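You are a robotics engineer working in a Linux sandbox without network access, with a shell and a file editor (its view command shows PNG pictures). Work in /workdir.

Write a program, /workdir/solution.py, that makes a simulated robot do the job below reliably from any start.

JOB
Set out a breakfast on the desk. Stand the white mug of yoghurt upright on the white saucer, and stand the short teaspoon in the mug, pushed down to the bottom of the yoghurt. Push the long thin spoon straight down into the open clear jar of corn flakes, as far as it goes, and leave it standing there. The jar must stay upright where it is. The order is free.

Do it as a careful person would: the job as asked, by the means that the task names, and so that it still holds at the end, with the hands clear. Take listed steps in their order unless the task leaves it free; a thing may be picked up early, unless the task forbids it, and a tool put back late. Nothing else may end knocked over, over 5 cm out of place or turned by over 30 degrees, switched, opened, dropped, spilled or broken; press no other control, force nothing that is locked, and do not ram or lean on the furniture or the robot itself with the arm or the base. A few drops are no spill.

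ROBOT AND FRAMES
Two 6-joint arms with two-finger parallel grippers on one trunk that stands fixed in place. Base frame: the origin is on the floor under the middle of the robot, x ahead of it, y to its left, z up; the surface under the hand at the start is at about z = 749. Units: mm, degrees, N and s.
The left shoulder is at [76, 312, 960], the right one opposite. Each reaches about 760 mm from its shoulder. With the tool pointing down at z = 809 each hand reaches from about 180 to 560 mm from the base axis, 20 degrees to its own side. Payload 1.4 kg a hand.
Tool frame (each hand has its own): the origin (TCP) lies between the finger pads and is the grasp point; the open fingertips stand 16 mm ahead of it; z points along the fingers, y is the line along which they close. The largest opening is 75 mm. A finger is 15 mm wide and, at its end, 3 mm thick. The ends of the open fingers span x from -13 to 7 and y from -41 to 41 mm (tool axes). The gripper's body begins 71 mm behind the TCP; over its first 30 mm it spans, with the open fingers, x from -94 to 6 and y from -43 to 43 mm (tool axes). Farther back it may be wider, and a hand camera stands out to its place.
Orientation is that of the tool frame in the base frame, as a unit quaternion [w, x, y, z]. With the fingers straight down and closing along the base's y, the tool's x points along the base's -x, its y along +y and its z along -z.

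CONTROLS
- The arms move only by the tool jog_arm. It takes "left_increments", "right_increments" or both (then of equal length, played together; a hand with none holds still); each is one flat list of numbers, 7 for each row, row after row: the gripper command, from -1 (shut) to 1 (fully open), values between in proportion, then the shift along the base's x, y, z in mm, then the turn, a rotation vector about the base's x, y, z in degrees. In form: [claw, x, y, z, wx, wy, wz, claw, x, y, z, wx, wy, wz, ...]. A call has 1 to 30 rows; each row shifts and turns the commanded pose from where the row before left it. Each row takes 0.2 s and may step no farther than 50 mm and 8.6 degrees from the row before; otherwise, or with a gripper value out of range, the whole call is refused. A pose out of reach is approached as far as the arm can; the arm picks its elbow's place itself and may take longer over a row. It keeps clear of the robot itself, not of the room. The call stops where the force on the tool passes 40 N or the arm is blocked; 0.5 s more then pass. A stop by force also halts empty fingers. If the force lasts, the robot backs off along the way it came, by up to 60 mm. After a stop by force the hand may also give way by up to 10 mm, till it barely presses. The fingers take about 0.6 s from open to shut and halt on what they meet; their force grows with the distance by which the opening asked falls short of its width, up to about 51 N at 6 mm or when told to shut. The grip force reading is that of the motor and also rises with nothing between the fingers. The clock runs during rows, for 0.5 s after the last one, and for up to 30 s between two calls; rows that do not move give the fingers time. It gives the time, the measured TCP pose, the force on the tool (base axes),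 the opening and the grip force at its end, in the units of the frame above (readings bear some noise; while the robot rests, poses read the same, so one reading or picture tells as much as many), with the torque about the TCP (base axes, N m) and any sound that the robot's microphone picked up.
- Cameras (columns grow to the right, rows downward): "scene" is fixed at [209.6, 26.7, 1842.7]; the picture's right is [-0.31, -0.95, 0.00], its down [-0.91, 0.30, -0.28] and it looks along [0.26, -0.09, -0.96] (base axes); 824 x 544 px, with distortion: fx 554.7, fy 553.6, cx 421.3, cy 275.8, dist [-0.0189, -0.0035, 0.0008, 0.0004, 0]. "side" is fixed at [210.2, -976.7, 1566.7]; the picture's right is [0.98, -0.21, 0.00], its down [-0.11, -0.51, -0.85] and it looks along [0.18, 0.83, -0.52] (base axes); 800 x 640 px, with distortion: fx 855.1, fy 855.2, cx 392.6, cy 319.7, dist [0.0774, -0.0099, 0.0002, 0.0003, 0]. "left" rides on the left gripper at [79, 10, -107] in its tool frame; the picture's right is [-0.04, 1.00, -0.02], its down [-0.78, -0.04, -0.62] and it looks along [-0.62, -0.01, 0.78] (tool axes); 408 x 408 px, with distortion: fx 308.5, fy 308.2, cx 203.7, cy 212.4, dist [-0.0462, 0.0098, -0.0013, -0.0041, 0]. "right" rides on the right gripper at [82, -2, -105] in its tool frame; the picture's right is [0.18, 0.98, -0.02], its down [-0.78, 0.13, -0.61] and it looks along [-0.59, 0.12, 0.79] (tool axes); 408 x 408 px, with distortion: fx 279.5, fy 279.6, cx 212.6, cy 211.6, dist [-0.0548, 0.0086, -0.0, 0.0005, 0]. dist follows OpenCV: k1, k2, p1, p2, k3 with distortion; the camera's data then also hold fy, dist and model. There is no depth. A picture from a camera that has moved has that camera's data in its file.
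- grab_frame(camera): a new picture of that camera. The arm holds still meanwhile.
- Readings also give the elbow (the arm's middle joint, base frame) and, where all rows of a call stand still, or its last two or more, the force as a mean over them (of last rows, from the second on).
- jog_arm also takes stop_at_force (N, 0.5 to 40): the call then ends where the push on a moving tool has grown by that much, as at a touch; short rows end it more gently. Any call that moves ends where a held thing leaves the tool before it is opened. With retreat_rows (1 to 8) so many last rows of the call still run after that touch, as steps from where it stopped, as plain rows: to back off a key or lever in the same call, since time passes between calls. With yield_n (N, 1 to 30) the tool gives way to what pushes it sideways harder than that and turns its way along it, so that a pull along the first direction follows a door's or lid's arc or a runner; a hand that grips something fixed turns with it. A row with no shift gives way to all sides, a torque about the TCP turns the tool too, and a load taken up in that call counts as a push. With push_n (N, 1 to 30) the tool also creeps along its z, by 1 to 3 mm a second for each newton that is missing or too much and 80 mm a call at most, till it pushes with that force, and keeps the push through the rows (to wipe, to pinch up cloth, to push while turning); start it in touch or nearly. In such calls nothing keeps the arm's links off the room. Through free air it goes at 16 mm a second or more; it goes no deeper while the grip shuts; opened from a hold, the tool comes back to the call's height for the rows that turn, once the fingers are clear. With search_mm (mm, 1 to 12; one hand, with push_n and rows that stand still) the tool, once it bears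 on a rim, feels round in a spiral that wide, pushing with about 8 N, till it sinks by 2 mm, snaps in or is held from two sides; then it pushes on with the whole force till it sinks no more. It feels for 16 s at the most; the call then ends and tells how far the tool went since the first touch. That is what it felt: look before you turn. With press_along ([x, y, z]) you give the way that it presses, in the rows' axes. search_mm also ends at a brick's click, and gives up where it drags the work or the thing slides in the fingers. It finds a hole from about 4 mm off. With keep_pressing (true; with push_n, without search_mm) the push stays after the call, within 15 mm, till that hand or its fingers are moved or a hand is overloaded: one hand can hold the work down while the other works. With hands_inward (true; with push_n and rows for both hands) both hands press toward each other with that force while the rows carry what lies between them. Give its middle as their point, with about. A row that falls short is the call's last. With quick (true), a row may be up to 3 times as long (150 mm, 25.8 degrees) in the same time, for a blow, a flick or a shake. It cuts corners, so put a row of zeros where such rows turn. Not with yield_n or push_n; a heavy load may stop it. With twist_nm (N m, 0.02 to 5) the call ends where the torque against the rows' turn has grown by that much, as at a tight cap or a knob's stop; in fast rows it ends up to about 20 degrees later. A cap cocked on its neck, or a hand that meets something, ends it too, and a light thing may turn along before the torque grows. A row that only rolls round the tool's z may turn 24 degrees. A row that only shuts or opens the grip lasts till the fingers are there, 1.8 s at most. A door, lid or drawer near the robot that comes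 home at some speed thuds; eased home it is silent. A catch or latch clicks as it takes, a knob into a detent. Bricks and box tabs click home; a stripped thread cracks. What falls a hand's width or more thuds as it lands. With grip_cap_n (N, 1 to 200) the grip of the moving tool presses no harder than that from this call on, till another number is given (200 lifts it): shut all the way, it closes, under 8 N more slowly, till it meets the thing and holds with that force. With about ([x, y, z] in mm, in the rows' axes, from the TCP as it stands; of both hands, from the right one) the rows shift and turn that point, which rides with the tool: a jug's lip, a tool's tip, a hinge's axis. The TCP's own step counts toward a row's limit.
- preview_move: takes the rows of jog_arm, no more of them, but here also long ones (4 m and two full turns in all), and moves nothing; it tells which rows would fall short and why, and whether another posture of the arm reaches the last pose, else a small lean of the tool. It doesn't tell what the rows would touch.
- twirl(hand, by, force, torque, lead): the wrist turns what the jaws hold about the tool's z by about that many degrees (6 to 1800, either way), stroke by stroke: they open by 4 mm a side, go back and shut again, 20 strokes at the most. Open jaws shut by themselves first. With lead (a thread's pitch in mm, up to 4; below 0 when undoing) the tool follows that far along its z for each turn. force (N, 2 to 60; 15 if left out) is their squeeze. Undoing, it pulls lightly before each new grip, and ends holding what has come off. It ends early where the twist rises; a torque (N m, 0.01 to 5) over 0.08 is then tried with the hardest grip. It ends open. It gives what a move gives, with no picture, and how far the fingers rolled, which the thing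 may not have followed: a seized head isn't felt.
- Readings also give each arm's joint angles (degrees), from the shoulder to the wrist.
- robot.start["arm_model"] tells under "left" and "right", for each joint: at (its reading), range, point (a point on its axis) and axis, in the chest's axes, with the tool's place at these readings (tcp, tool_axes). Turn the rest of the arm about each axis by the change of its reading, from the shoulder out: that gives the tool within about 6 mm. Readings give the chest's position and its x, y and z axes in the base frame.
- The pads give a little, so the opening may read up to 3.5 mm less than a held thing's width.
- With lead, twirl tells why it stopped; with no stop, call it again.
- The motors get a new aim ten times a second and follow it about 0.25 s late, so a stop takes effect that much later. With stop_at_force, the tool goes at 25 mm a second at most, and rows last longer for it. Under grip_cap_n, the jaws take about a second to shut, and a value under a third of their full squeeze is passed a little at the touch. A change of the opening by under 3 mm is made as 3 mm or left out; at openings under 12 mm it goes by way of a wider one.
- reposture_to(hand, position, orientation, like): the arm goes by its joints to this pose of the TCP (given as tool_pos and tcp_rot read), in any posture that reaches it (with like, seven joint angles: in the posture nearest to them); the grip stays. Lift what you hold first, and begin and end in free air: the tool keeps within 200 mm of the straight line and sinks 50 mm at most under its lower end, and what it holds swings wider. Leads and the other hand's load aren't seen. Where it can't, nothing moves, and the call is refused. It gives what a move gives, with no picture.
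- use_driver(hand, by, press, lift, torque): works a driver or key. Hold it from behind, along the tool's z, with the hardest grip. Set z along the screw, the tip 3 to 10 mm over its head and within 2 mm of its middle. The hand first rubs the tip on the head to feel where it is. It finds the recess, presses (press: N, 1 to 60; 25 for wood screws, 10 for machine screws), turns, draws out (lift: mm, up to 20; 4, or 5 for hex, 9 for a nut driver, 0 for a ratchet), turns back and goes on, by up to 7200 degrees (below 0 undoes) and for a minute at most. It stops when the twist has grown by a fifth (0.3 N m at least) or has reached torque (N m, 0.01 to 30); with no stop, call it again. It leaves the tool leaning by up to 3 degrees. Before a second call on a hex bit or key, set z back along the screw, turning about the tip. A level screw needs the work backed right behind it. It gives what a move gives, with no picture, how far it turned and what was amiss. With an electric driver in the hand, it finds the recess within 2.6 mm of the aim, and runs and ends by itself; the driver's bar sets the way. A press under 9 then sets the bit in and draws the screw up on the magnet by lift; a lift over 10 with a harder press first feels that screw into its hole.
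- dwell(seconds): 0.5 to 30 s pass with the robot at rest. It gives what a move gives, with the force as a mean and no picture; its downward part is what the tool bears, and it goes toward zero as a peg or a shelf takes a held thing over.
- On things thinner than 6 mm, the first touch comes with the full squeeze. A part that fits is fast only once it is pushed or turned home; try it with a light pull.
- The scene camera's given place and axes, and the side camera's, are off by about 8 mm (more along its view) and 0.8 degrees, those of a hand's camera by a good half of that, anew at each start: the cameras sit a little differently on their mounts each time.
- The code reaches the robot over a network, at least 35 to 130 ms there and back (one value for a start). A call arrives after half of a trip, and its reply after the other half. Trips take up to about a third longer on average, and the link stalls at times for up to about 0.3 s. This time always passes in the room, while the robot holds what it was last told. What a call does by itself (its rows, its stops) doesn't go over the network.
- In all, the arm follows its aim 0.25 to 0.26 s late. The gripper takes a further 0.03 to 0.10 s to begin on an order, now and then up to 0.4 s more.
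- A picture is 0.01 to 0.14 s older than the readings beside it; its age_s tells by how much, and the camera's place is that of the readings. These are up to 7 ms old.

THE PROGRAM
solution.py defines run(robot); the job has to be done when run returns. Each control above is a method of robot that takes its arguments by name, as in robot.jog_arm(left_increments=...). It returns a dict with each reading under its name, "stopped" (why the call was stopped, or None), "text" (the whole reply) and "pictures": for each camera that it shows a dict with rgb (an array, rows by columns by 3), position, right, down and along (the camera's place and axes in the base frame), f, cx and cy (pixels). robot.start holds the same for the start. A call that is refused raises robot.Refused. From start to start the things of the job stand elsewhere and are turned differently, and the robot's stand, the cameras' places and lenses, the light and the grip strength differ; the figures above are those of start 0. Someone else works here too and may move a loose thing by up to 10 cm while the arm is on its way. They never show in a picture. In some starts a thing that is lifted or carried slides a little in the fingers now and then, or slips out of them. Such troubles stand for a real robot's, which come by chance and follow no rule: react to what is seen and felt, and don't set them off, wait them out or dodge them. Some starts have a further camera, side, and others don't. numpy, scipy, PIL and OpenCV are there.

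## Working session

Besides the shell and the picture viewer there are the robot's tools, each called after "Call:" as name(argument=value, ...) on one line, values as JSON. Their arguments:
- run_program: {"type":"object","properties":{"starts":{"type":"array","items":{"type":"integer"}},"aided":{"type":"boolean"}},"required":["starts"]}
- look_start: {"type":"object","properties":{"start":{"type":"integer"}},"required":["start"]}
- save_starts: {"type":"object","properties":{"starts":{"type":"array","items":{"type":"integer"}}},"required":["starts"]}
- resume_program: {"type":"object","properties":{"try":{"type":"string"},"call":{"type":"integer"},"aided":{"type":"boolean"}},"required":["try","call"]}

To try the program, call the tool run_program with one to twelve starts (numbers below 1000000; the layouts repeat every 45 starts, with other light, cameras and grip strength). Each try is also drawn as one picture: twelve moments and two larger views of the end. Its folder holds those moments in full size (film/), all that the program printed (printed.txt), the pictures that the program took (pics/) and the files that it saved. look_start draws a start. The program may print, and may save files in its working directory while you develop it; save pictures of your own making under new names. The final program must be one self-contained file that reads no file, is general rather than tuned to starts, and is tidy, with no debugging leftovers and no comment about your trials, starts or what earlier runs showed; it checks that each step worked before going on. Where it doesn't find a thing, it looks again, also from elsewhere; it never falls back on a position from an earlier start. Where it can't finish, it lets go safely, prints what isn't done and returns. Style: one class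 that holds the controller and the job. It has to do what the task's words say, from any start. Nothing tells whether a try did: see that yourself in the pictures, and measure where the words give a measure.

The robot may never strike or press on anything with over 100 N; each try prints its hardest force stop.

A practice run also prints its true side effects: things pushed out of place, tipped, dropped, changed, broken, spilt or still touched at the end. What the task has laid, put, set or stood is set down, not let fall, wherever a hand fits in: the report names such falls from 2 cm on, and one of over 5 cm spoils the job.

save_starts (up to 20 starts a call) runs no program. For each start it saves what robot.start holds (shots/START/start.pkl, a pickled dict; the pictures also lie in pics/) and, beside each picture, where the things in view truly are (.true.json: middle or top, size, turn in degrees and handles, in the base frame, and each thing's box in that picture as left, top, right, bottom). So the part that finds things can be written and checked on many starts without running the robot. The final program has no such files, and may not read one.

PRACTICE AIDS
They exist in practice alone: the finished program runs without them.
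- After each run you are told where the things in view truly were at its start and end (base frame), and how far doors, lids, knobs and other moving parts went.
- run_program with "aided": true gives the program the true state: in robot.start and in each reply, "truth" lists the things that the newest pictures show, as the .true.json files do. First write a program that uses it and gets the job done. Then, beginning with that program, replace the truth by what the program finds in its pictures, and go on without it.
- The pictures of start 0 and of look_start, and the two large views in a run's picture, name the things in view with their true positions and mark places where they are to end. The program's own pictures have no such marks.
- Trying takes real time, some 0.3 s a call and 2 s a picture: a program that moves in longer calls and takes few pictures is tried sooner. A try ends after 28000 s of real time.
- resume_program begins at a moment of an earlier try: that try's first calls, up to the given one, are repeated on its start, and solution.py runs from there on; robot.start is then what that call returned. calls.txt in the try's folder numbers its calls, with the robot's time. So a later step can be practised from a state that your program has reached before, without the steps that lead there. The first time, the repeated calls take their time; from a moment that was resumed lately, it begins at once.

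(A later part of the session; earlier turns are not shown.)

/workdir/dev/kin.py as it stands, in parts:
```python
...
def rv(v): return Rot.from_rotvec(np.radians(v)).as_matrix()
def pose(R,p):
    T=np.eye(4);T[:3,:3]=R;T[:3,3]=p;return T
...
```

Call:
run_program(starts=[0,45,90,135], aided=true)

```text
start 0: the program ran to its end; ended at 71 s after 54 calls; force stops 0; side effects: none; picture: runs/005_start0/film.png
truly, at the start (base frame, mm): diner mug middle [690.0, -197.0, 796.0], turned 32.0 degrees; saucer middle [471.0, -99.0, 760.0], turned -3.0 degrees; teaspoon middle [321.0, -119.0, 752.0], turned -75.0 degrees; soda spoon middle [362.0, 147.0, 752.0], turned -74.0 degrees; corn flakes jar middle [506.0, 97.0, 824.0], turned -148.0 degrees; dial middle [380.0, -258.0, 797.0], turned to 0.0 degrees (shut 0.0, open 355.0); kitchen timer middle [380.0, -258.0, 766.0], turned -83.0 degrees; desk fan vanes middle [460.0, 318.0, 1014.0], turned to 0.0 degrees (shut 0.0, open 180.0); desk fan speed dial middle [434.0, 329.0, 796.0], turned to 0.0 degrees (shut 0.0, open 120.0); desk fan middle [498.0, 300.0, 949.0], turned -115.0 degrees; permit file drawer middle [424.0, -670.0, 791.0], slid to 0.0 (shut 0.0, open 360.0); sales ledger middle [519.0, -661.0, 1002.0], turned 175.0 degrees; desk drawer middle [419.0, 31.0, 641.0], slid to 0.0 (shut 0.0, open 300.0)
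truly, at the end (base frame, mm): diner mug middle [690.0, -197.0, 796.0], turned 32.0 degrees; saucer middle [471.0, -99.0, 760.0], turned -3.0 degrees; teaspoon middle [321.0, -119.0, 752.0], turned -75.0 degrees; soda spoon middle [362.0, 147.0, 752.0], turned -74.0 degrees; corn flakes jar middle [506.0, 97.0, 824.0], turned -148.0 degrees; dial middle [380.0, -258.0, 797.0], turned to 0.0 degrees (shut 0.0, open 355.0); kitchen timer middle [380.0, -258.0, 766.0], turned -83.0 degrees; desk fan vanes middle [460.0, 318.0, 1014.0], turned to 0.0 degrees (shut 0.0, open 180.0); desk fan speed dial middle [434.0, 329.0, 796.0], turned to 0.0 degrees (shut 0.0, open 120.0); desk drawer middle [419.0, 31.0, 641.0], slid to 0.0 (shut 0.0, open 300.0); desk fan middle [498.0, 300.0, 949.0], turned -115.0 degrees; corn flakes jar cap middle [643.0, 98.0, 757.0], turned 152.0 degrees
truly, parts that move: dial turns from 0 (shut) to 355 (open) degrees: 0 at the start, 0 to 0 on the way, 0 at the end; desk fan vanes turns from 0 (shut) to 180 (open) degrees: 0 at the start, 0 to 0 on the way, 0 at the end; desk fan speed dial turns from 0 (shut) to 120 (open) degrees: 0 at the start, 0 to 0 on the way, 0 at the end; permit file drawer slides from 0 (shut) to 360 (open) mm: 0 at the start, 0 to 0 on the way, 0 at the end; desk drawer slides from 0 (shut) to 300 (open) mm: 0 at the start, 0 to 0 on the way, 0 at the end
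 -100.  900.] err [-0.4 -0.  -3.7] dq [ 0.1  0.6  0.  -0.2  0.1 -0.6] q [26.7 19.9 99.5 60.6 -0.  96.7] F [3.3, 1.9, 0.1] None []
no ik [ 53.1  50.5  52.4  97.5  14.7 -34.2]
t 37.1 cmd [ 400. -100.  950.] err [-1.8 -1.  -1.2] dq [-0.  -0.1  0.4  0.1  0.1  0.2] q [ 26.5  20.6  86.6  61.  -22.2 -61.2] F [-1.5, -0.9, -0.8] None []
t 41.1 cmd [ 450. -150.  950.] err [-3.2 -0.9  1. ] dq [-0.1 -0.5  0.5  0.2 -0.5 -0.6] q [21.1 23.4 82.9 53.7  0.4  1. ] F [-3.1, -1.1, -1.0] None []
t 43.0 cmd [ 550. -180.  950.] err [-4.8  0.9 -0.2] dq [ 0.1 -0.8  1.2 -0.1 -0.5 -0.6] q [14.3 29.8 77.8 37.5  2.4  3.5] F [-4.3, -1.4, -0.7] None []
t 45.6 cmd [ 620. -200.  920.] err [-0.6 -0.8  9.2] dq [-0.1 -1.  -0.2  0.6  0.1  0.1] q [10.2 34.7 84.9 10.4  0.1  0.1] F [0.4, 0.7, 2.3] None []
t 48.8 cmd [ 420. -100.  980.] err [ 4.1  0.1 -1.9] dq [-0.2  0.5 -0.2 -0.6  0.4  0.3] q [ 26.6  13.9  91.   47.2 -11.5 -20.6] F [3.4, 1.1, 1.8] None []
t 51.4 cmd [ 420.  -20. 1000.] err [-0.  -2.7 -4.2] dq [-0.5  0.3  0.2  0.3 -0.7 -0.6] q [ 35.9   6.9 104.5  19.   -7.   -5.9] F [2.7, 0.9, -0.3] None []
t 52.9 cmd [ 420.   -0. 1050.] err [ 2.3 -3.2 -6.5] dq [-0.7  0.5  0.4 -0.1 -0.8 -0.6] q [ 38.    2.5 104.7  13.   -6.1  -3.5] F [2.5, 0.8, 0.3] None []
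t 55.9 cmd [ 400. -150.  950.] err [ 1.1 -0.7 -1.9] dq [ 0.   0.5 -0.2  0.   0.3  0.1] q [ 20.8 -13.4 142.5  -8.8  -8.   -4.6] F [2.6, 1.6, 0.4] None []
t 58.3 cmd [ 350. -200.  900.] err [-1.1  0.4 -2.5] dq [0.4 0.4 0.1 0.1 0.6 0.2] q [ 11.9 -22.8 161.2 -17.2 -15.6  -9.3] F [3.0, 1.2, 0.3] None []
t 61.5 cmd [ 350. -200.  900.] err [-1.1 -1.  -0.7] dq [-0.4 -0.6  0.9 -0.7 -0.4 -0.1] q [ 17.2  -6.2 131.3  25.5  -6.4 -11.2] F [-2.3, -1.9, -0.8] None []
t 66.2 cmd [ 420. -120.  960.] err [ 0.6 -1.3  1.8] dq [-0.3 -0.5  0.4 -0.3 -0.3 -0.5] q [26.9 42.5 50.8 86.7 -0.  -3.1] F [-8.3, -4.0, -3.3] None []
t 67.8 cmd [ 420. -120.  960.] err [ 0.9 -1.3  1.8] dq [-0.3 -0.6  0.5 -0.4 -0.3 -0.6] q [26.9 42.5 50.8 86.7  0.  -3.1] F [-1.3, -1.2, -0.4] None []
38.1 0.0
dict_keys(['stopped', 'text', 'taken', 'truth', 'pictures'])
t 69.3 cmd [ 420. -120.  960.] err [ 0.9 -1.3  1.8] dq [-0.3 -0.6  0.5 -0.4 -0.3 -0.6] q [26.9 42.5 50.8 86.7  0.  -3.1] F [-1.0, -0.2, 1.5] None []
11.1 0.0
dict_keys(['stopped', 'text', 'taken', 'truth', 'pictures'])
t 70.9 cmd [ 420. -120.  960.] err [ 0.9 -1.3  1.8] dq [-0.3 -0.6  0.5 -0.4 -0.3 -0.6] q [26.9 42.5 50.8 86.7  0.  -3.1] F [0.0, -0.2, 0.3] None []
0.0 39.6
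dict_keys(['stopped', 'text', 'taken', 'truth', 'pictures'])

start 45: the program ran to its end; ended at 71 s after 54 calls; force stops 0; side effects: none; picture: runs/005_start45/film.png
truly, at the start (base frame, mm): diner mug middle [690.0, -197.0, 796.0], turned 32.0 degrees; saucer middle [471.0, -99.0, 760.0], turned -3.0 degrees; teaspoon middle [321.0, -119.0, 752.0], turned -75.0 degrees; soda spoon middle [362.0, 147.0, 752.0], turned -74.0 degrees; corn flakes jar middle [506.0, 97.0, 824.0], turned -148.0 degrees; dial middle [380.0, -258.0, 797.0], turned to 0.0 degrees (shut 0.0, open 355.0); kitchen timer middle [380.0, -258.0, 766.0], turned -83.0 degrees; desk fan vanes middle [460.0, 318.0, 1014.0], turned to 0.0 degrees (shut 0.0, open 180.0); desk fan speed dial middle [434.0, 329.0, 796.0], turned to 0.0 degrees (shut 0.0, open 120.0); desk fan middle [498.0, 300.0, 949.0], turned -115.0 degrees; permit file drawer middle [424.0, -670.0, 791.0], slid to 0.0 (shut 0.0, open 360.0); sales ledger middle [519.0, -661.0, 1002.0], turned 175.0 degrees; desk drawer middle [419.0, 31.0, 641.0], slid to 0.0 (shut 0.0, open 300.0)
truly, at the end (base frame, mm): diner mug middle [690.0, -197.0, 796.0], turned 32.0 degrees; saucer middle [471.0, -99.0, 760.0], turned -3.0 degrees; teaspoon middle [321.0, -119.0, 752.0], turned -75.0 degrees; soda spoon middle [362.0, 147.0, 752.0], turned -74.0 degrees; corn flakes jar middle [506.0, 97.0, 824.0], turned -148.0 degrees; dial middle [380.0, -258.0, 797.0], turned to 0.0 degrees (shut 0.0, open 355.0); kitchen timer middle [380.0, -258.0, 766.0], turned -83.0 degrees; desk fan vanes middle [460.0, 318.0, 1014.0], turned to 0.0 degrees (shut 0.0, open 180.0); desk fan speed dial middle [434.0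, 329.0, 796.0], turned to 0.0 degrees (shut 0.0, open 120.0); desk drawer middle [419.0, 31.0, 641.0], slid to 0.0 (shut 0.0, open 300.0); desk fan middle [498.0, 300.0, 949.0], turned -115.0 degrees; corn flakes jar cap middle [643.0, 98.0, 757.0], turned 152.0 degrees
truly, parts that move: dial turns from 0 (shut) to 355 (open) degrees: 0 at the start, 0 to 0 on the way, 0 at the end; desk fan vanes turns from 0 (shut) to 180 (open) degrees: 0 at the start, 0 to 0 on the way, 0 at the end; desk fan speed dial turns from 0 (shut) to 120 (open) degrees: 0 at the start, 0 to 0 on the way, 0 at the end; permit file drawer slides from 0 (shut) to 360 (open) mm: 0 at the start, 0 to 0 on the way, 0 at the end; desk drawer slides from 0 (shut) to 300 (open) mm: 0 at the start, 0 to 0 on the way, 0 at the end
  900.] err [ 1.7  0.4 -2.6] dq [-0.1  1.1 -0.9  0.4 -0.1 -0.7] q [26.7 19.9 99.5 60.6 -0.  96.7] F [3.7, 3.5, -0.2] None []
no ik [ 53.1  50.5  52.4  97.5  14.7 -34.2]
t 36.9 cmd [ 400. -100.  950.] err [ 0.1 -1.3  0.3] dq [-0.  -0.1  0.1 -0.1  0.3  0.2] q [ 26.5  20.6  86.6  61.  -22.2 -61.2] F [-0.2, 0.5, 1.0] None []
t 40.9 cmd [ 450. -150.  950.] err [-2.3  0.4  1.4] dq [ 0.  -0.3  0.2  0.3 -0.4 -0.3] q [21.1 23.4 82.9 53.7  0.4  1. ] F [-2.9, -0.7, 0.9] None []
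t 42.8 cmd [ 550. -180.  950.] err [-3.4  2.1  2. ] dq [ 0.2 -0.2 -0.4  1.1 -0.2 -0.3] q [14.3 29.8 77.8 37.5  2.4  3.5] F [-5.8, -0.7, -0.8] None []
t 45.4 cmd [ 620. -200.  920.] err [-0.9  0.1  7.7] dq [ 0.1 -0.8 -0.4  1.   0.3  0.1] q [10.2 34.7 84.9 10.4  0.1  0.1] F [0.2, 0.4, 1.8] None []
t 48.6 cmd [ 420. -100.  980.] err [ 5.7  0.8 -2.5] dq [-0.3  1.  -0.7 -0.5  0.1  0.3] q [ 26.6  13.9  91.   47.2 -11.5 -20.6] F [4.4, 1.9, 1.7] None []
t 51.1 cmd [ 420.  -20. 1000.] err [ 0.5  1.  -2.5] dq [ 0.1  0.9 -1.1  1.3 -0.  -0.2] q [ 35.9   6.9 104.5  19.   -7.   -5.9] F [2.8, 2.5, 1.1] None []
t 52.7 cmd [ 420.   -0. 1050.] err [ 1.5  0.2 -1.7] dq [ 0.   0.6 -0.7  0.7 -0.  -0.6] q [ 38.    2.5 104.7  13.   -6.1  -3.5] F [3.5, 1.7, 1.4] None []
t 55.6 cmd [ 400. -150.  950.] err [-1.   0.8 -2.6] dq [ 0.3  0.4 -0.3  0.6  0.5  0.4] q [ 20.8 -13.4 142.5  -8.8  -8.   -4.6] F [2.5, 1.4, 0.7] None []
t 58.1 cmd [ 350. -200.  900.] err [ 0.2 -0.1 -0.6] dq [ 0.1  0.4 -0.4  0.6  0.2  0.4] q [ 11.9 -22.8 161.2 -17.2 -15.6  -9.3] F [1.6, 2.6, -0.1] None []
t 61.2 cmd [ 350. -200.  900.] err [-0.3 -2.1  0.1] dq [-0.7 -0.5  0.5 -0.3 -0.5 -0.4] q [ 17.2  -6.2 131.3  25.5  -6.4 -11.2] F [-2.2, 0.0, -0.8] None []
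t 66.0 cmd [ 420. -120.  960.] err [-0.6 -1.7  2.4] dq [-0.2 -0.8  0.9 -0.4 -0.2 -0.3] q [26.9 42.5 50.8 86.7 -0.  -3.1] F [-6.3, -3.9, -2.0] None []
t 67.5 cmd [ 420. -120.  960.] err [-0.7 -1.4  2.2] dq [-0.2 -0.8  0.9 -0.4 -0.2 -0.3] q [26.9 42.5 50.8 86.7  0.  -3.1] F [-5.2, -3.6, -3.1] None []
38.2 0.0
dict_keys(['stopped', 'text', 'taken', 'truth', 'pictures'])
t 69.1 cmd [ 420. -120.  960.] err [-0.2 -1.3  1.9] dq [-0.2 -0.7  0.7 -0.4 -0.2 -0.3] q [26.9 42.5 50.8 86.7  0.  -3.1] F [-5.7, -3.1, -3.3] None []
11.2 0.1
dict_keys(['stopped', 'text', 'taken', 'truth', 'pictures'])
t 70.7 cmd [ 420. -120.  960.] err [-0.1 -0.8  2.3] dq [-0.2 -0.6  0.4 -0.2 -0.3 -0.3] q [26.9 42.5 50.8 86.7  0.  -3.1] F [-5.9, -3.3, -2.4] None []
0.0 39.6
dict_keys(['stopped', 'text', 'taken', 'truth', 'pictures'])

start 90: the program ran to its end; ended at 70 s after 54 calls; force stops 0; side effects: none; picture: runs/005_start90/film.png
truly, at the start (base frame, mm): diner mug middle [690.0, -197.0, 796.0], turned 32.0 degrees; saucer middle [471.0, -99.0, 760.0], turned -3.0 degrees; teaspoon middle [321.0, -119.0, 752.0], turned -75.0 degrees; soda spoon middle [362.0, 147.0, 752.0], turned -74.0 degrees; corn flakes jar middle [506.0, 97.0, 824.0], turned -148.0 degrees; dial middle [380.0, -258.0, 797.0], turned to 0.0 degrees (shut 0.0, open 355.0); kitchen timer middle [380.0, -258.0, 766.0], turned -83.0 degrees; desk fan vanes middle [460.0, 318.0, 1014.0], turned to 0.0 degrees (shut 0.0, open 180.0); desk fan speed dial middle [434.0, 329.0, 796.0], turned to 0.0 degrees (shut 0.0, open 120.0); desk fan middle [498.0, 300.0, 949.0], turned -115.0 degrees; permit file drawer middle [424.0, -670.0, 791.0], slid to 0.0 (shut 0.0, open 360.0); sales ledger middle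 [519.0, -661.0, 1002.0], turned 175.0 degrees; desk drawer middle [419.0, 31.0, 641.0], slid to 0.0 (shut 0.0, open 300.0)
truly, at the end (base frame, mm): diner mug middle [690.0, -197.0, 796.0], turned 32.0 degrees; saucer middle [471.0, -99.0, 760.0], turned -3.0 degrees; teaspoon middle [321.0, -119.0, 752.0], turned -75.0 degrees; soda spoon middle [362.0, 147.0, 752.0], turned -74.0 degrees; corn flakes jar middle [506.0, 97.0, 824.0], turned -148.0 degrees; dial middle [380.0, -258.0, 797.0], turned to 0.0 degrees (shut 0.0, open 355.0); kitchen timer middle [380.0, -258.0, 766.0], turned -83.0 degrees; desk fan vanes middle [460.0, 318.0, 1014.0], turned to 0.0 degrees (shut 0.0, open 180.0); desk fan speed dial middle [434.0, 329.0, 796.0], turned to 0.0 degrees (shut 0.0, open 120.0); desk drawer middle [419.0, 31.0, 641.0], slid to 0.0 (shut 0.0, open 300.0); desk fan middle [498.0, 300.0, 949.0], turned -115.0 degrees; corn flakes jar cap middle [643.0, 98.0, 757.0], turned 152.0 degrees
truly, parts that move: dial turns from 0 (shut) to 355 (open) degrees: 0 at the start, 0 to 0 on the way, 0 at the end; desk fan vanes turns from 0 (shut) to 180 (open) degrees: 0 at the start, 0 to 0 on the way, 0 at the end; desk fan speed dial turns from 0 (shut) to 120 (open) degrees: 0 at the start, 0 to 0 on the way, 0 at the end; permit file drawer slides from 0 (shut) to 360 (open) mm: 0 at the start, 0 to 0 on the way, 0 at the end; desk drawer slides from 0 (shut) to 300 (open) mm: 0 at the start, 0 to 0 on the way, 0 at the end
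.] err [ 0.3  0.8 -2.3] dq [ 0.1  0.8 -0.6  0.3 -0.1 -0.4] q [26.7 19.9 99.5 60.6 -0.  96.7] F [3.1, 2.3, 0.9] None []
no ik [ 53.1  50.5  52.4  97.5  14.7 -34.2]
t 36.5 cmd [ 400. -100.  950.] err [-1.  -1.4 -1. ] dq [-0.   0.1  0.1  0.2  0.3  0.4] q [ 26.5  20.6  86.6  61.  -22.2 -61.2] F [-3.3, -1.4, -1.9] None []
t 40.4 cmd [ 450. -150.  950.] err [-4.5 -0.2  1.7] dq [ 0.  -0.5  0.3  0.7 -0.6 -0.4] q [21.1 23.4 82.9 53.7  0.4  1. ] F [-4.8, -1.6, -2.1] None []
t 42.3 cmd [ 550. -180.  950.] err [-3.9  0.5  1.6] dq [ 0.1 -0.9  1.  -0.1 -0.2 -0.4] q [14.3 29.8 77.8 37.5  2.4  3.5] F [-3.4, -0.8, -0.6] None []
t 44.8 cmd [ 620. -200.  920.] err [-0.5  0.9  8.5] dq [ 0.  -0.9 -0.2  0.5 -0.   0.3] q [10.2 34.7 84.9 10.4  0.1  0.1] F [-0.2, 1.3, 1.7] None []
t 48.0 cmd [ 420. -100.  980.] err [ 2.5 -0.7 -2.7] dq [-0.3  0.5 -0.1 -0.3  0.2  0.3] q [ 26.6  13.9  91.   47.2 -11.5 -20.6] F [4.5, 1.6, 0.3] None []
t 50.5 cmd [ 420.  -20. 1000.] err [ 0.1 -2.1 -2.9] dq [-0.4  0.2  0.1  0.2 -0.4 -0.3] q [ 35.9   6.9 104.5  19.   -7.   -5.9] F [2.6, 0.6, 0.9] None []
t 52.0 cmd [ 420.   -0. 1050.] err [ 1.6 -2.8 -5.2] dq [-0.6  0.5  0.1  0.4 -0.6 -0.6] q [ 38.    2.5 104.7  13.   -6.1  -3.5] F [1.6, 0.8, -1.4] None []
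t 54.9 cmd [ 400. -150.  950.] err [-0.6  0.2  0. ] dq [ 0.2  0.1 -0.5  1.   0.5  0.3] q [ 20.8 -13.4 142.5  -8.8  -8.   -4.6] F [2.7, 1.4, 0.9] None []
t 57.3 cmd [ 350. -200.  900.] err [ 1.1 -1.3 -0.7] dq [-0.2  0.5 -0.4  0.5  0.1  0.3] q [ 11.9 -22.8 161.2 -17.2 -15.6  -9.3] F [3.4, 1.6, 0.8] None []
t 60.4 cmd [ 350. -200.  900.] err [-1.  -1.2 -0.6] dq [-0.5 -0.4  0.7 -0.4 -0.5 -0. ] q [ 17.2  -6.2 131.3  25.5  -6.4 -11.2] F [-2.5, -2.5, -0.9] None []
t 65.1 cmd [ 420. -120.  960.] err [-0.3 -1.9  2.8] dq [-0.3 -0.8  0.7 -0.3 -0.3 -0.4] q [26.9 42.5 50.8 86.7 -0.  -3.1] F [-10.7, -5.7, -3.8] None []
t 66.6 cmd [ 420. -120.  960.] err [-0.3 -1.   2.6] dq [-0.2 -0.8  0.7 -0.4 -0.2 -0.4] q [26.9 42.5 50.8 86.7  0.  -3.1] F [-2.7, -2.4, -0.4] None []
38.0 0.1
dict_keys(['stopped', 'text', 'taken', 'truth', 'pictures'])
t 68.1 cmd [ 420. -120.  960.] err [-0.2 -1.3  2.6] dq [-0.2 -0.8  0.7 -0.4 -0.2 -0.4] q [26.9 42.5 50.8 86.7  0.  -3.1] F [-3.5, -1.8, -1.1] None []
11.0 0.0
dict_keys(['stopped', 'text', 'taken', 'truth', 'pictures'])
t 69.6 cmd [ 420. -120.  960.] err [-0.2 -1.3  2.6] dq [-0.2 -0.8  0.7 -0.4 -0.2 -0.4] q [26.9 42.5 50.8 86.7  0.  -3.1] F [-3.2, -1.6, -1.9] None []
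0.0 39.3
dict_keys(['stopped', 'text', 'taken', 'truth', 'pictures'])

start 135: the program ran to its end; ended at 69 s after 54 calls; force stops 0; side effects: none; picture: runs/005_start135/film.png
truly, at the start (base frame, mm): diner mug middle [690.0, -197.0, 796.0], turned 32.0 degrees; saucer middle [471.0, -99.0, 760.0], turned -3.0 degrees; teaspoon middle [321.0, -119.0, 752.0], turned -75.0 degrees; soda spoon middle [362.0, 147.0, 752.0], turned -74.0 degrees; corn flakes jar middle [506.0, 97.0, 824.0], turned -148.0 degrees; dial middle [380.0, -258.0, 797.0], turned to 0.0 degrees (shut 0.0, open 355.0); kitchen timer middle [380.0, -258.0, 766.0], turned -83.0 degrees; desk fan vanes middle [460.0, 318.0, 1014.0], turned to 0.0 degrees (shut 0.0, open 180.0); desk fan speed dial middle [434.0, 329.0, 796.0], turned to 0.0 degrees (shut 0.0, open 120.0); desk fan middle [498.0, 300.0, 949.0], turned -115.0 degrees; permit file drawer middle [424.0, -670.0, 791.0], slid to 0.0 (shut 0.0, open 360.0); sales ledger middle [519.0, -661.0, 1002.0], turned 175.0 degrees; desk drawer middle [419.0, 31.0, 641.0], slid to 0.0 (shut 0.0, open 300.0)
truly, at the end (base frame, mm): diner mug middle [690.0, -197.0, 796.0], turned 32.0 degrees; saucer middle [471.0, -99.0, 760.0], turned -3.0 degrees; teaspoon middle [321.0, -119.0, 752.0], turned -75.0 degrees; soda spoon middle [362.0, 147.0, 752.0], turned -74.0 degrees; corn flakes jar middle [506.0, 97.0, 824.0], turned -148.0 degrees; dial middle [380.0, -258.0, 797.0], turned to 0.0 degrees (shut 0.0, open 355.0); kitchen timer middle [380.0, -258.0, 766.0], turned -83.0 degrees; desk fan vanes middle [460.0, 318.0, 1014.0], turned to 0.0 degrees (shut 0.0, open 180.0); desk fan speed dial middle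 [434.0, 329.0, 796.0], turned to 0.0 degrees (shut 0.0, open 120.0); desk drawer middle [419.0, 31.0, 641.0], slid to 0.0 (shut 0.0, open 300.0); desk fan middle [498.0, 300.0, 949.0], turned -115.0 degrees; corn flakes jar cap middle [643.0, 98.0, 757.0], turned 152.0 degrees
truly, parts that move: dial turns from 0 (shut) to 355 (open) degrees: 0 at the start, 0 to 0 on the way, 0 at the end; desk fan vanes turns from 0 (shut) to 180 (open) degrees: 0 at the start, 0 to 0 on the way, 0 at the end; desk fan speed dial turns from 0 (shut) to 120 (open) degrees: 0 at the start, 0 to 0 on the way, 0 at the end; permit file drawer slides from 0 (shut) to 360 (open) mm: 0 at the start, 0 to 0 on the way, 0 at the end; desk drawer slides from 0 (shut) to 300 (open) mm: 0 at the start, 0 to 0 on the way, 0 at the end
-100.  900.] err [ 0.3  0.3 -3.4] dq [-0.   1.1 -0.8  0.5 -0.1 -0.4] q [26.7 19.9 99.5 60.6 -0.  96.7] F [3.1, 2.8, -0.7] None []
no ik [ 53.1  50.5  52.4  97.5  14.7 -34.2]
t 36.0 cmd [ 400. -100.  950.] err [-1.2 -2.1 -2.3] dq [-0.  -0.   0.5 -0.1  0.3  0.2] q [ 26.5  20.6  86.6  61.  -22.2 -61.2] F [-3.3, -1.3, -1.5] None []
t 39.9 cmd [ 450. -150.  950.] err [-2.1 -0.   0.9] dq [ 0.  -0.2  0.   0.4 -0.4 -0.5] q [21.1 23.4 82.9 53.7  0.4  1. ] F [-2.6, -1.2, -0.7] None []
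t 41.8 cmd [ 550. -180.  950.] err [-0.1  0.1  4.1] dq [ 0.  -0.  -0.9  1.  -0.1 -0.5] q [14.3 29.8 77.8 37.5  2.4  3.5] F [-1.4, 0.2, -1.5] None []
t 44.2 cmd [ 620. -200.  920.] err [1.1 1.  7.4] dq [ 0.2 -0.4 -0.8  0.8  0.6  0.5] q [10.2 34.7 84.9 10.4  0.1  0.1] F [-0.6, -0.4, 1.1] None []
t 47.3 cmd [ 420. -100.  980.] err [ 2.7 -1.4 -2.2] dq [-0.3  0.7 -0.6  0.3  0.4  0.2] q [ 26.6  13.9  91.   47.2 -11.5 -20.6] F [3.3, 0.4, -0.9] None []
t 49.8 cmd [ 420.  -20. 1000.] err [ 0.1 -1.5 -2.8] dq [-0.2  0.5 -0.5  1.  -0.2 -0.5] q [ 35.9   6.9 104.5  19.   -7.   -5.9] F [4.0, 2.1, 1.4] None []
t 51.2 cmd [ 420.   -0. 1050.] err [ 1.  -1.3 -6.1] dq [-0.2  0.9 -0.5  1.  -0.1 -0.6] q [ 38.    2.5 104.7  13.   -6.1  -3.5] F [2.8, 0.5, 0.2] None []
t 54.1 cmd [ 400. -150.  950.] err [ 0.2 -1.3 -1.9] dq [-0.1  0.4 -0.2  0.5  0.2 -0.1] q [ 20.8 -13.4 142.5  -8.8  -8.   -4.6] F [3.9, 2.2, 1.5] None []
t 56.4 cmd [ 350. -200.  900.] err [ 0.6 -0.2  0.2] dq [ 0.2  0.1 -0.3  0.6  0.5  0.1] q [ 11.9 -22.8 161.2 -17.2 -15.6  -9.3] F [0.9, 1.5, 0.6] None []
t 59.5 cmd [ 350. -200.  900.] err [-1.6 -1.3 -0.7] dq [-0.4 -0.6  0.9 -0.5 -0.4 -0. ] q [ 17.2  -6.2 131.3  25.5  -6.4 -11.2] F [-3.0, -1.6, -0.9] None []
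t 64.1 cmd [ 420. -120.  960.] err [-0.8 -1.2  1.7] dq [-0.1 -0.8  0.9 -0.4 -0.1 -0.3] q [26.9 42.5 50.8 86.7 -0.  -3.1] F [-1.0, -1.4, 0.7] None []
t 65.6 cmd [ 420. -120.  960.] err [-1.1 -1.2  2.1] dq [-0.1 -0.5  0.3  0.1 -0.1 -0.3] q [26.9 42.5 50.8 86.7  0.  -3.1] F [-6.1, -3.4, -2.5] None []
38.1 0.0
dict_keys(['stopped', 'text', 'taken', 'truth', 'pictures'])
t 67.1 cmd [ 420. -120.  960.] err [-0.4 -0.8  0.4] dq [-0.1 -0.5  0.8 -0.5 -0.2 -0.3] q [26.9 42.5 50.8 86.7  0.  -3.1] F [1.5, 0.1, 0.6] None []
10.8 0.1
dict_keys(['stopped', 'text', 'taken', 'truth', 'pictures'])
t 68.5 cmd [ 420. -120.  960.] err [-0.5 -1.1  0.2] dq [-0.1 -0.5  0.9 -0.5 -0.  -0.3] q [26.9 42.5 50.8 86.7  0.  -3.1] F [3.2, 1.1, 0.7] None []
0.0 39.4
dict_keys(['stopped', 'text', 'taken', 'truth', 'pictures'])
```

View /workdir/dev/m1.png

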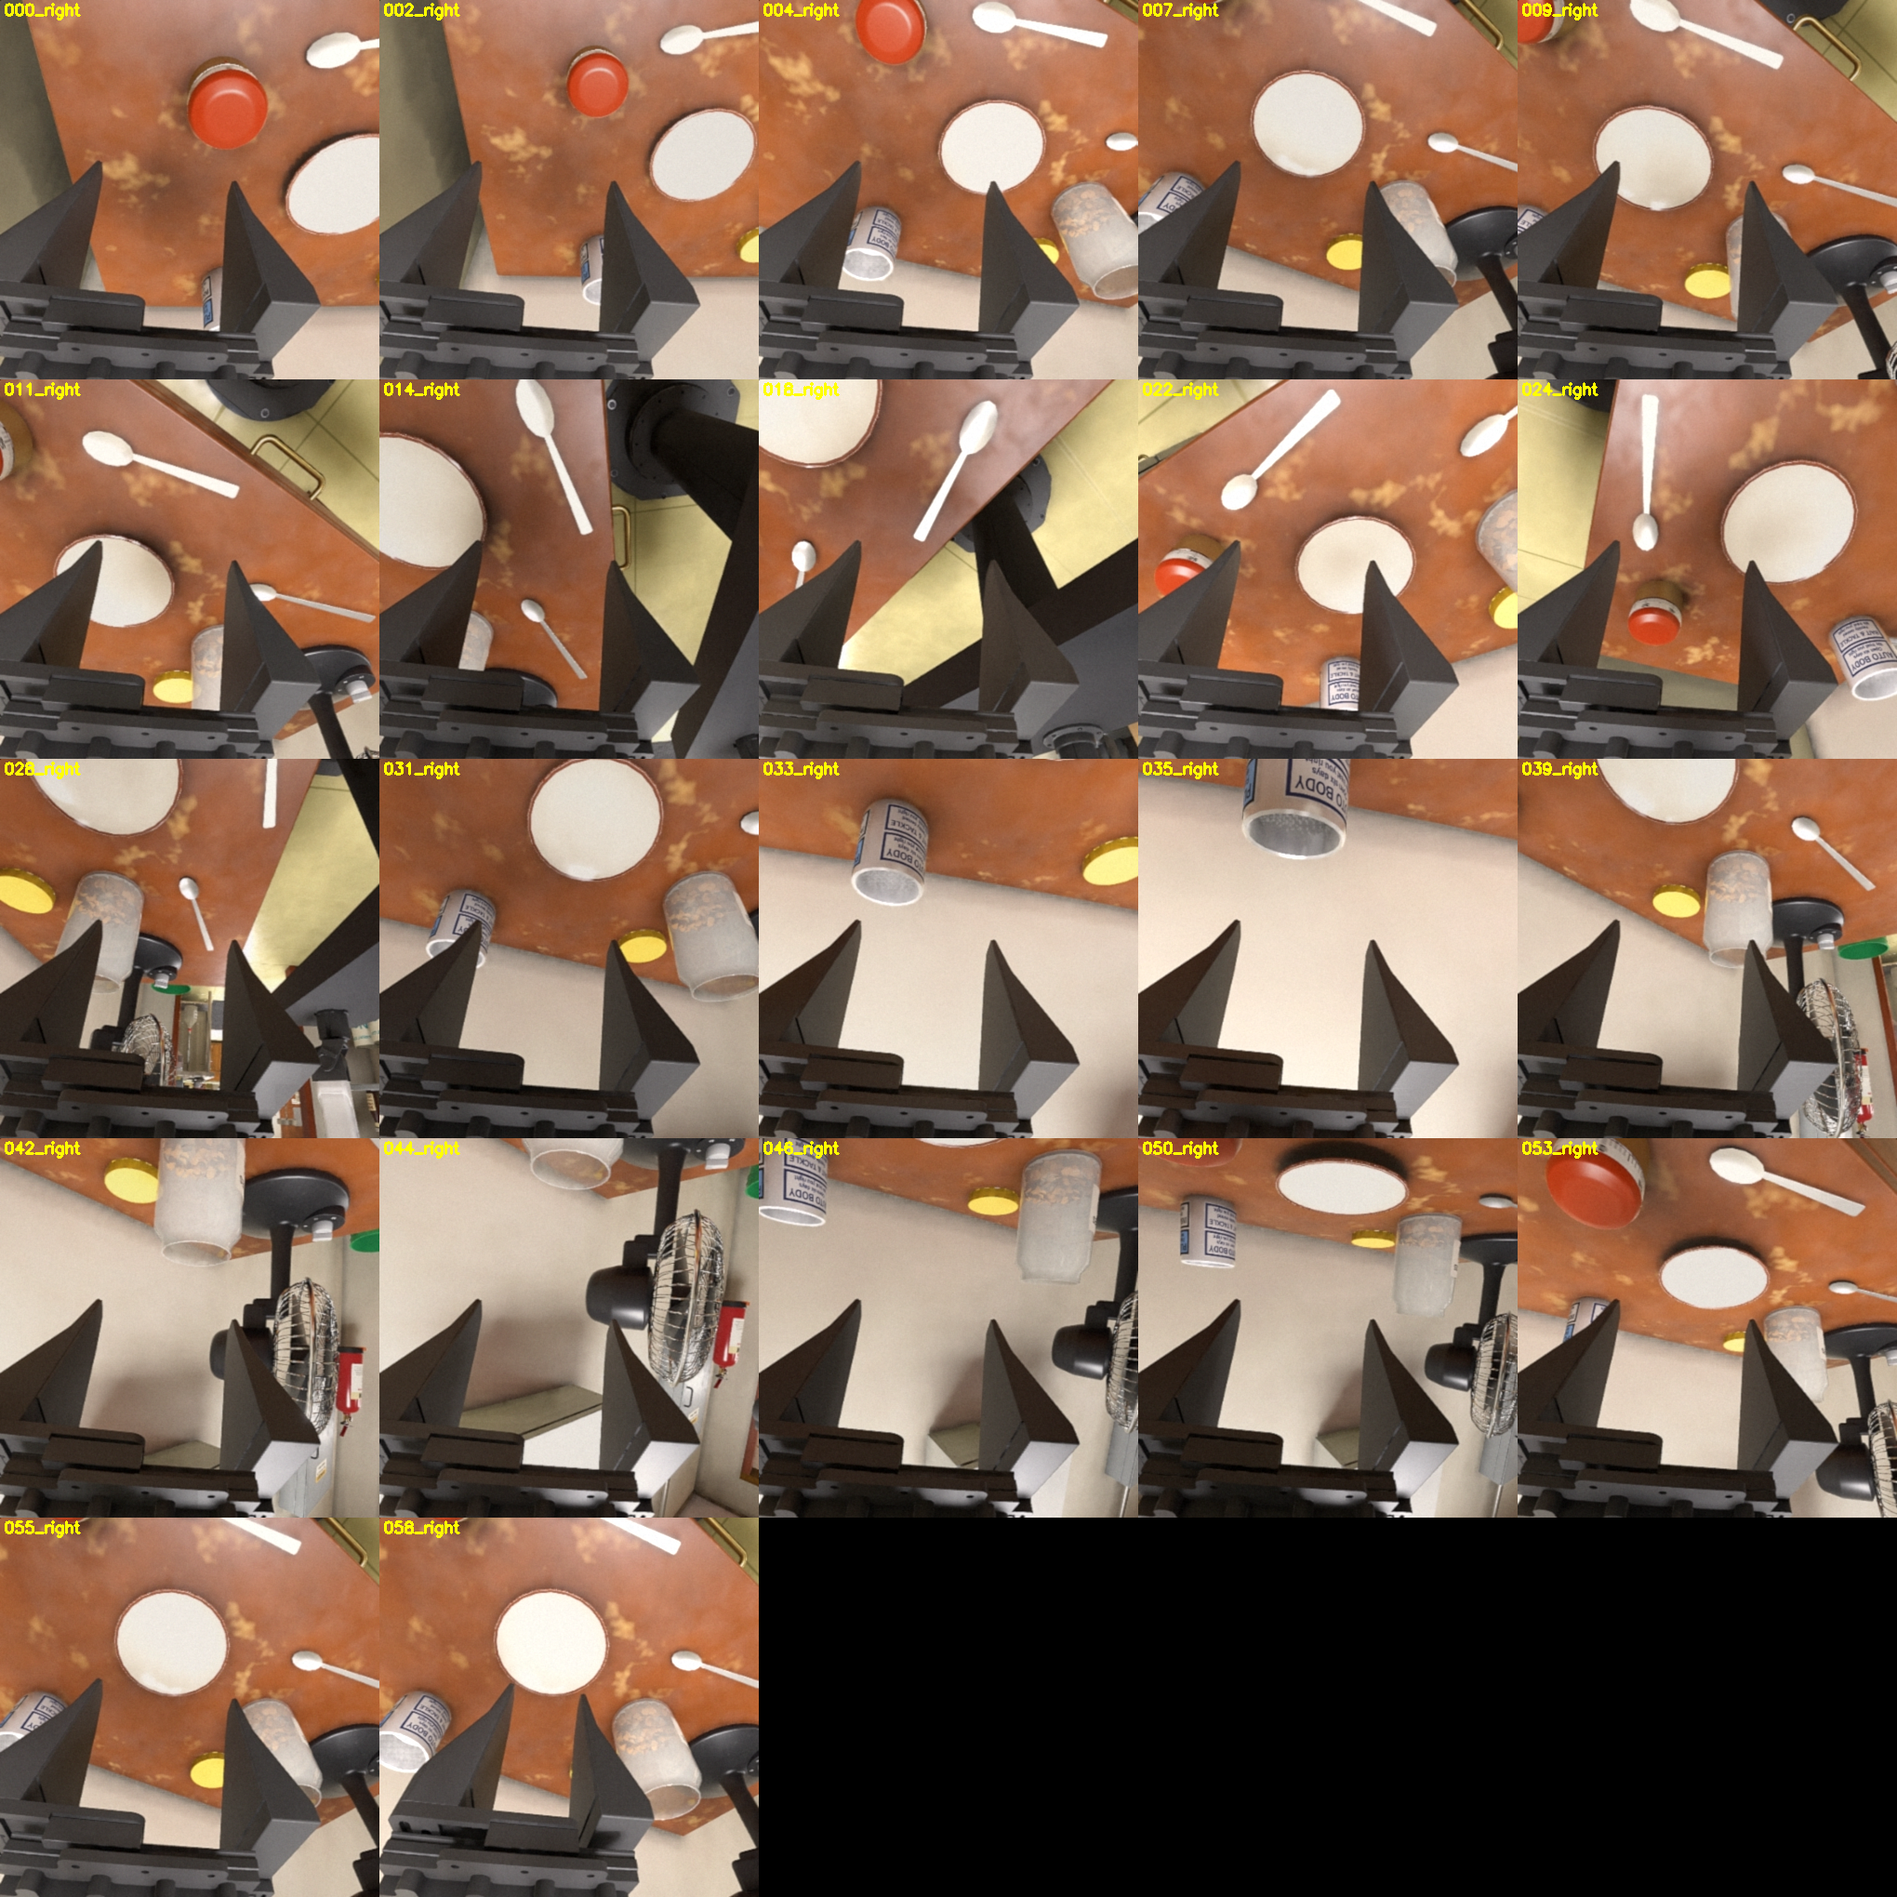

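View /workdir/dev/m2.png

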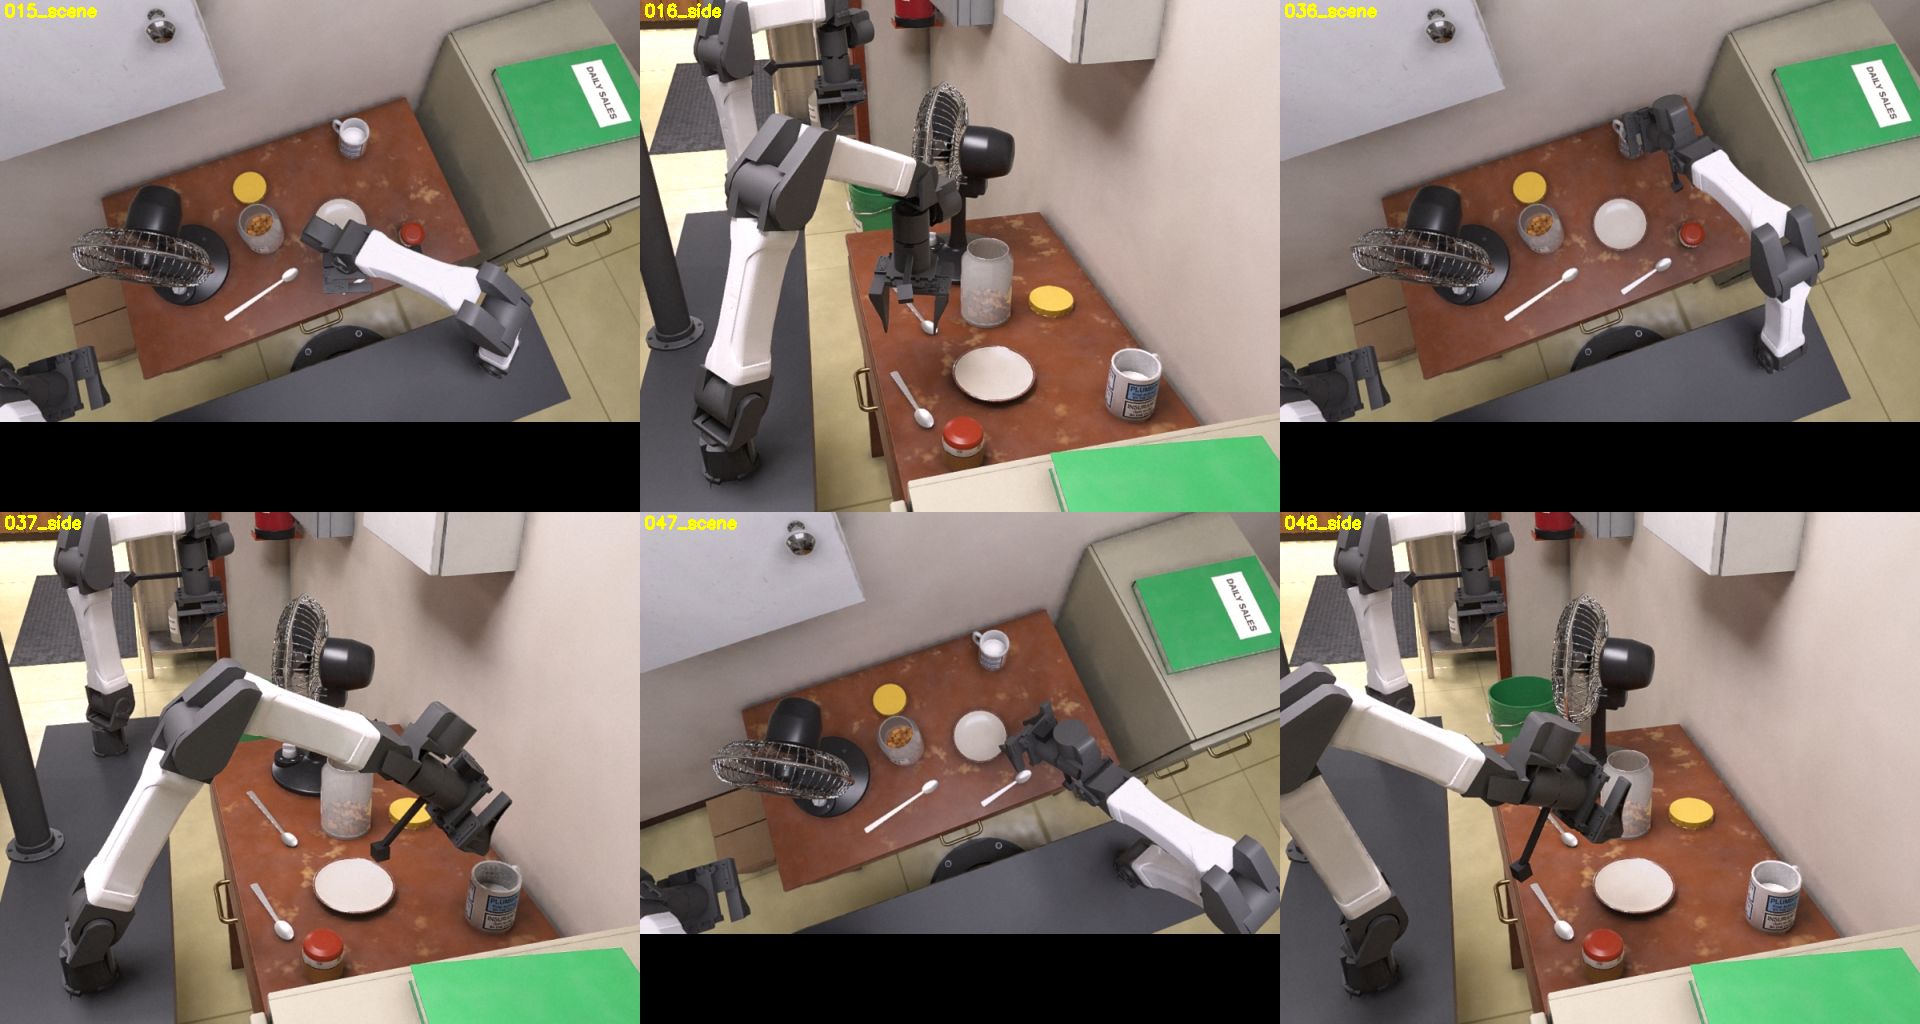

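```bash
cd /workdir; cat > dev/truth.py <<'E'
import numpy as np, cv2, pickle, json
from scipy.optimize import least_squares
from kin import *
A=np.linspace(0,2*np.pi,72,endpoint=False)
def ring(r,z,cx=0): return np.c_[cx+r*np.cos(A),r*np.sin(A),np.full(len(A),z)]
def spoon(L): return np.r_[np.c_[L/2-19+19*np.cos(A),11.5*np.sin(A),np.full(len(A),2.5)],[[-L/2,5,0],[-L/2,-5,0],[-L/2,5,3],[-L/2,-5,3]]]
MODEL={'saucer':np.r_[ring(72,20),ring(35,0)],'corn flakes jar cap':np.r_[ring(44,0),ring(44,16)],'corn flakes jar':np.r_[ring(47,0),ring(50,4),ring(50,122),ring(42,150)],
 'diner mug':np.r_[ring(39,0,-16.5),ring(39,94,-16.5),[[55,0,49],[48,0,70],[48,0,28]]],'teaspoon':spoon(151),'soda spoon':spoon(216),'kitchen timer':np.r_[ring(31,0),ring(31,34)]}
def campose(p): 
    R=np.c_[p['right'],p['down'],p['along']];u,_,v=np.linalg.svd(R);return pose(u@v,p['position'])
def proj(p,C,X):
    Y=(X-C[:3,3])@C[:3,:3];x=Y[:,0]/Y[:,2];y=Y[:,1]/Y[:,2];k1,k2,p1,p2,k3=p['dist'];r=x*x+y*y;d=1+k1*r+k2*r*r
    return np.c_[p['f']*(x*d+2*p1*x*y+p2*(r+2*x*x))+p['cx'],p['fy']*(y*d+p1*(r+2*y*y)+2*p2*x*y)+p['cy']]
def pts(t): return MODEL[t['name']]@rv([0,0,t['yaw']]).T+[t['centre'][0],t['centre'][1],t['foot_top_z'][0]]
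def boxres(p,C,things):
    out=[];H,W=p['rgb'].shape[:2]
    for t in things:
        if t['name'] in MODEL and 'box' in t and t.get('tilt',0)==0:
            b=np.array(t['box'],float)
            if b[0]<-30 or b[1]<-30 or b[2]>W+30 or b[3]>H+30: continue
            u=proj(p,C,pts(t));out.append(np.r_[u.min(0),u.max(0)]-b)
    return np.array(out).reshape(-1,4)
def truecam(p,things):
    C0=campose(p)
    f=lambda x:pose(rv(x[:3])@C0[:3,:3],C0[:3,3]+x[3:])
    s=least_squares(lambda x:np.r_[boxres(p,f(x),things).ravel(),x[:3]/10,x[3:]/30],np.zeros(6),loss='soft_l1')
    return f(s.x),boxres(p,f(s.x),things)
E
cd dev; python3 -c "
from truth import *
np.set_printoptions(precision=1,suppress=True,linewidth=200)
L=pickle.load(open('../runs/005_start0/log.pkl','rb'))
print(L[6][1]['truth'])
"
```

```text
[{'name': 'diner mug', 'centre': [690.0, -197.0, 796.0], 'size': [111.0, 78.0, 94.0], 'yaw': 32.0, 'tilt': 0, 'foot_top_z': [749.0, 843.0], 'handles': [[731.0, -171.0, 798.0]]}, {'name': 'saucer', 'centre': [471.0, -99.0, 760.0], 'size': [144.0, 144.0, 21.0], 'yaw': -3.0, 'tilt': 0, 'foot_top_z': [749.0, 771.0]}, {'name': 'teaspoon', 'centre': [321.0, -119.0, 752.0], 'size': [151.0, 23.0, 5.0], 'yaw': -75.0, 'tilt': 0, 'foot_top_z': [749.0, 754.0]}, {'name': 'soda spoon', 'centre': [362.0, 147.0, 752.0], 'size': [216.0, 23.0, 5.0], 'yaw': -74.0, 'tilt': 0, 'foot_top_z': [749.0, 754.0]}, {'name': 'corn flakes jar', 'centre': [506.0, 97.0, 824.0], 'size': [100.0, 100.0, 150.0], 'yaw': -148.0, 'tilt': 0, 'foot_top_z': [749.0, 899.0]}, {'name': 'dial', 'centre': [380.0, -258.0, 797.0], 'moves': 'turns', 'axis': [0.0, 0.0, -1.0], 'pivot': [380.0, -258.0, 789.0], 'now': 0.0, 'shut_open': [0.0, 355.0]}, {'name': 'kitchen timer', 'centre': [380.0, -258.0, 766.0], 'size': [62.0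, 62.0, 34.0], 'yaw': -83.0, 'tilt': 0, 'foot_top_z': [749.0, 784.0]}, {'name': 'desk fan vanes', 'centre': [460.0, 318.0, 1014.0], 'moves': 'turns', 'axis': [0.91, -0.42, 0.0], 'pivot': [484.0, 306.0, 1014.0], 'now': 0.0, 'shut_open': [0.0, 180.0]}, {'name': 'desk fan speed dial', 'centre': [434.0, 329.0, 796.0], 'handles': [[434.0, 329.0, 795.0]], 'moves': 'turns', 'axis': [0.0, 0.0, -1.0], 'pivot': [434.0, 329.0, 785.0], 'now': 0.0, 'shut_open': [0.0, 120.0]}, {'name': 'desk drawer', 'centre': [419.0, 31.0, 641.0], 'handles': [[240.0, 24.0, 657.0]], 'moves': 'slides', 'axis': [-1.0, -0.03, 0.0], 'now': 0.0, 'shut_open': [0.0, 300.0]}, {'name': 'desk fan', 'centre': [498.0, 300.0, 949.0], 'size': [268.0, 220.0, 399.0], 'yaw': -115.0, 'tilt': 0, 'foot_top_z': [749.0, 1148.0], 'handles': [[493.0, 302.0, 887.0]]}, {'name': 'corn flakes jar cap', 'centre': [643.0, 98.0, 757.0], 'size': [88.0, 88.0, 16.0], 'yaw': 152.0, 'tilt': 0, 'foot_top_z': [749.0, 765.0]}]
```

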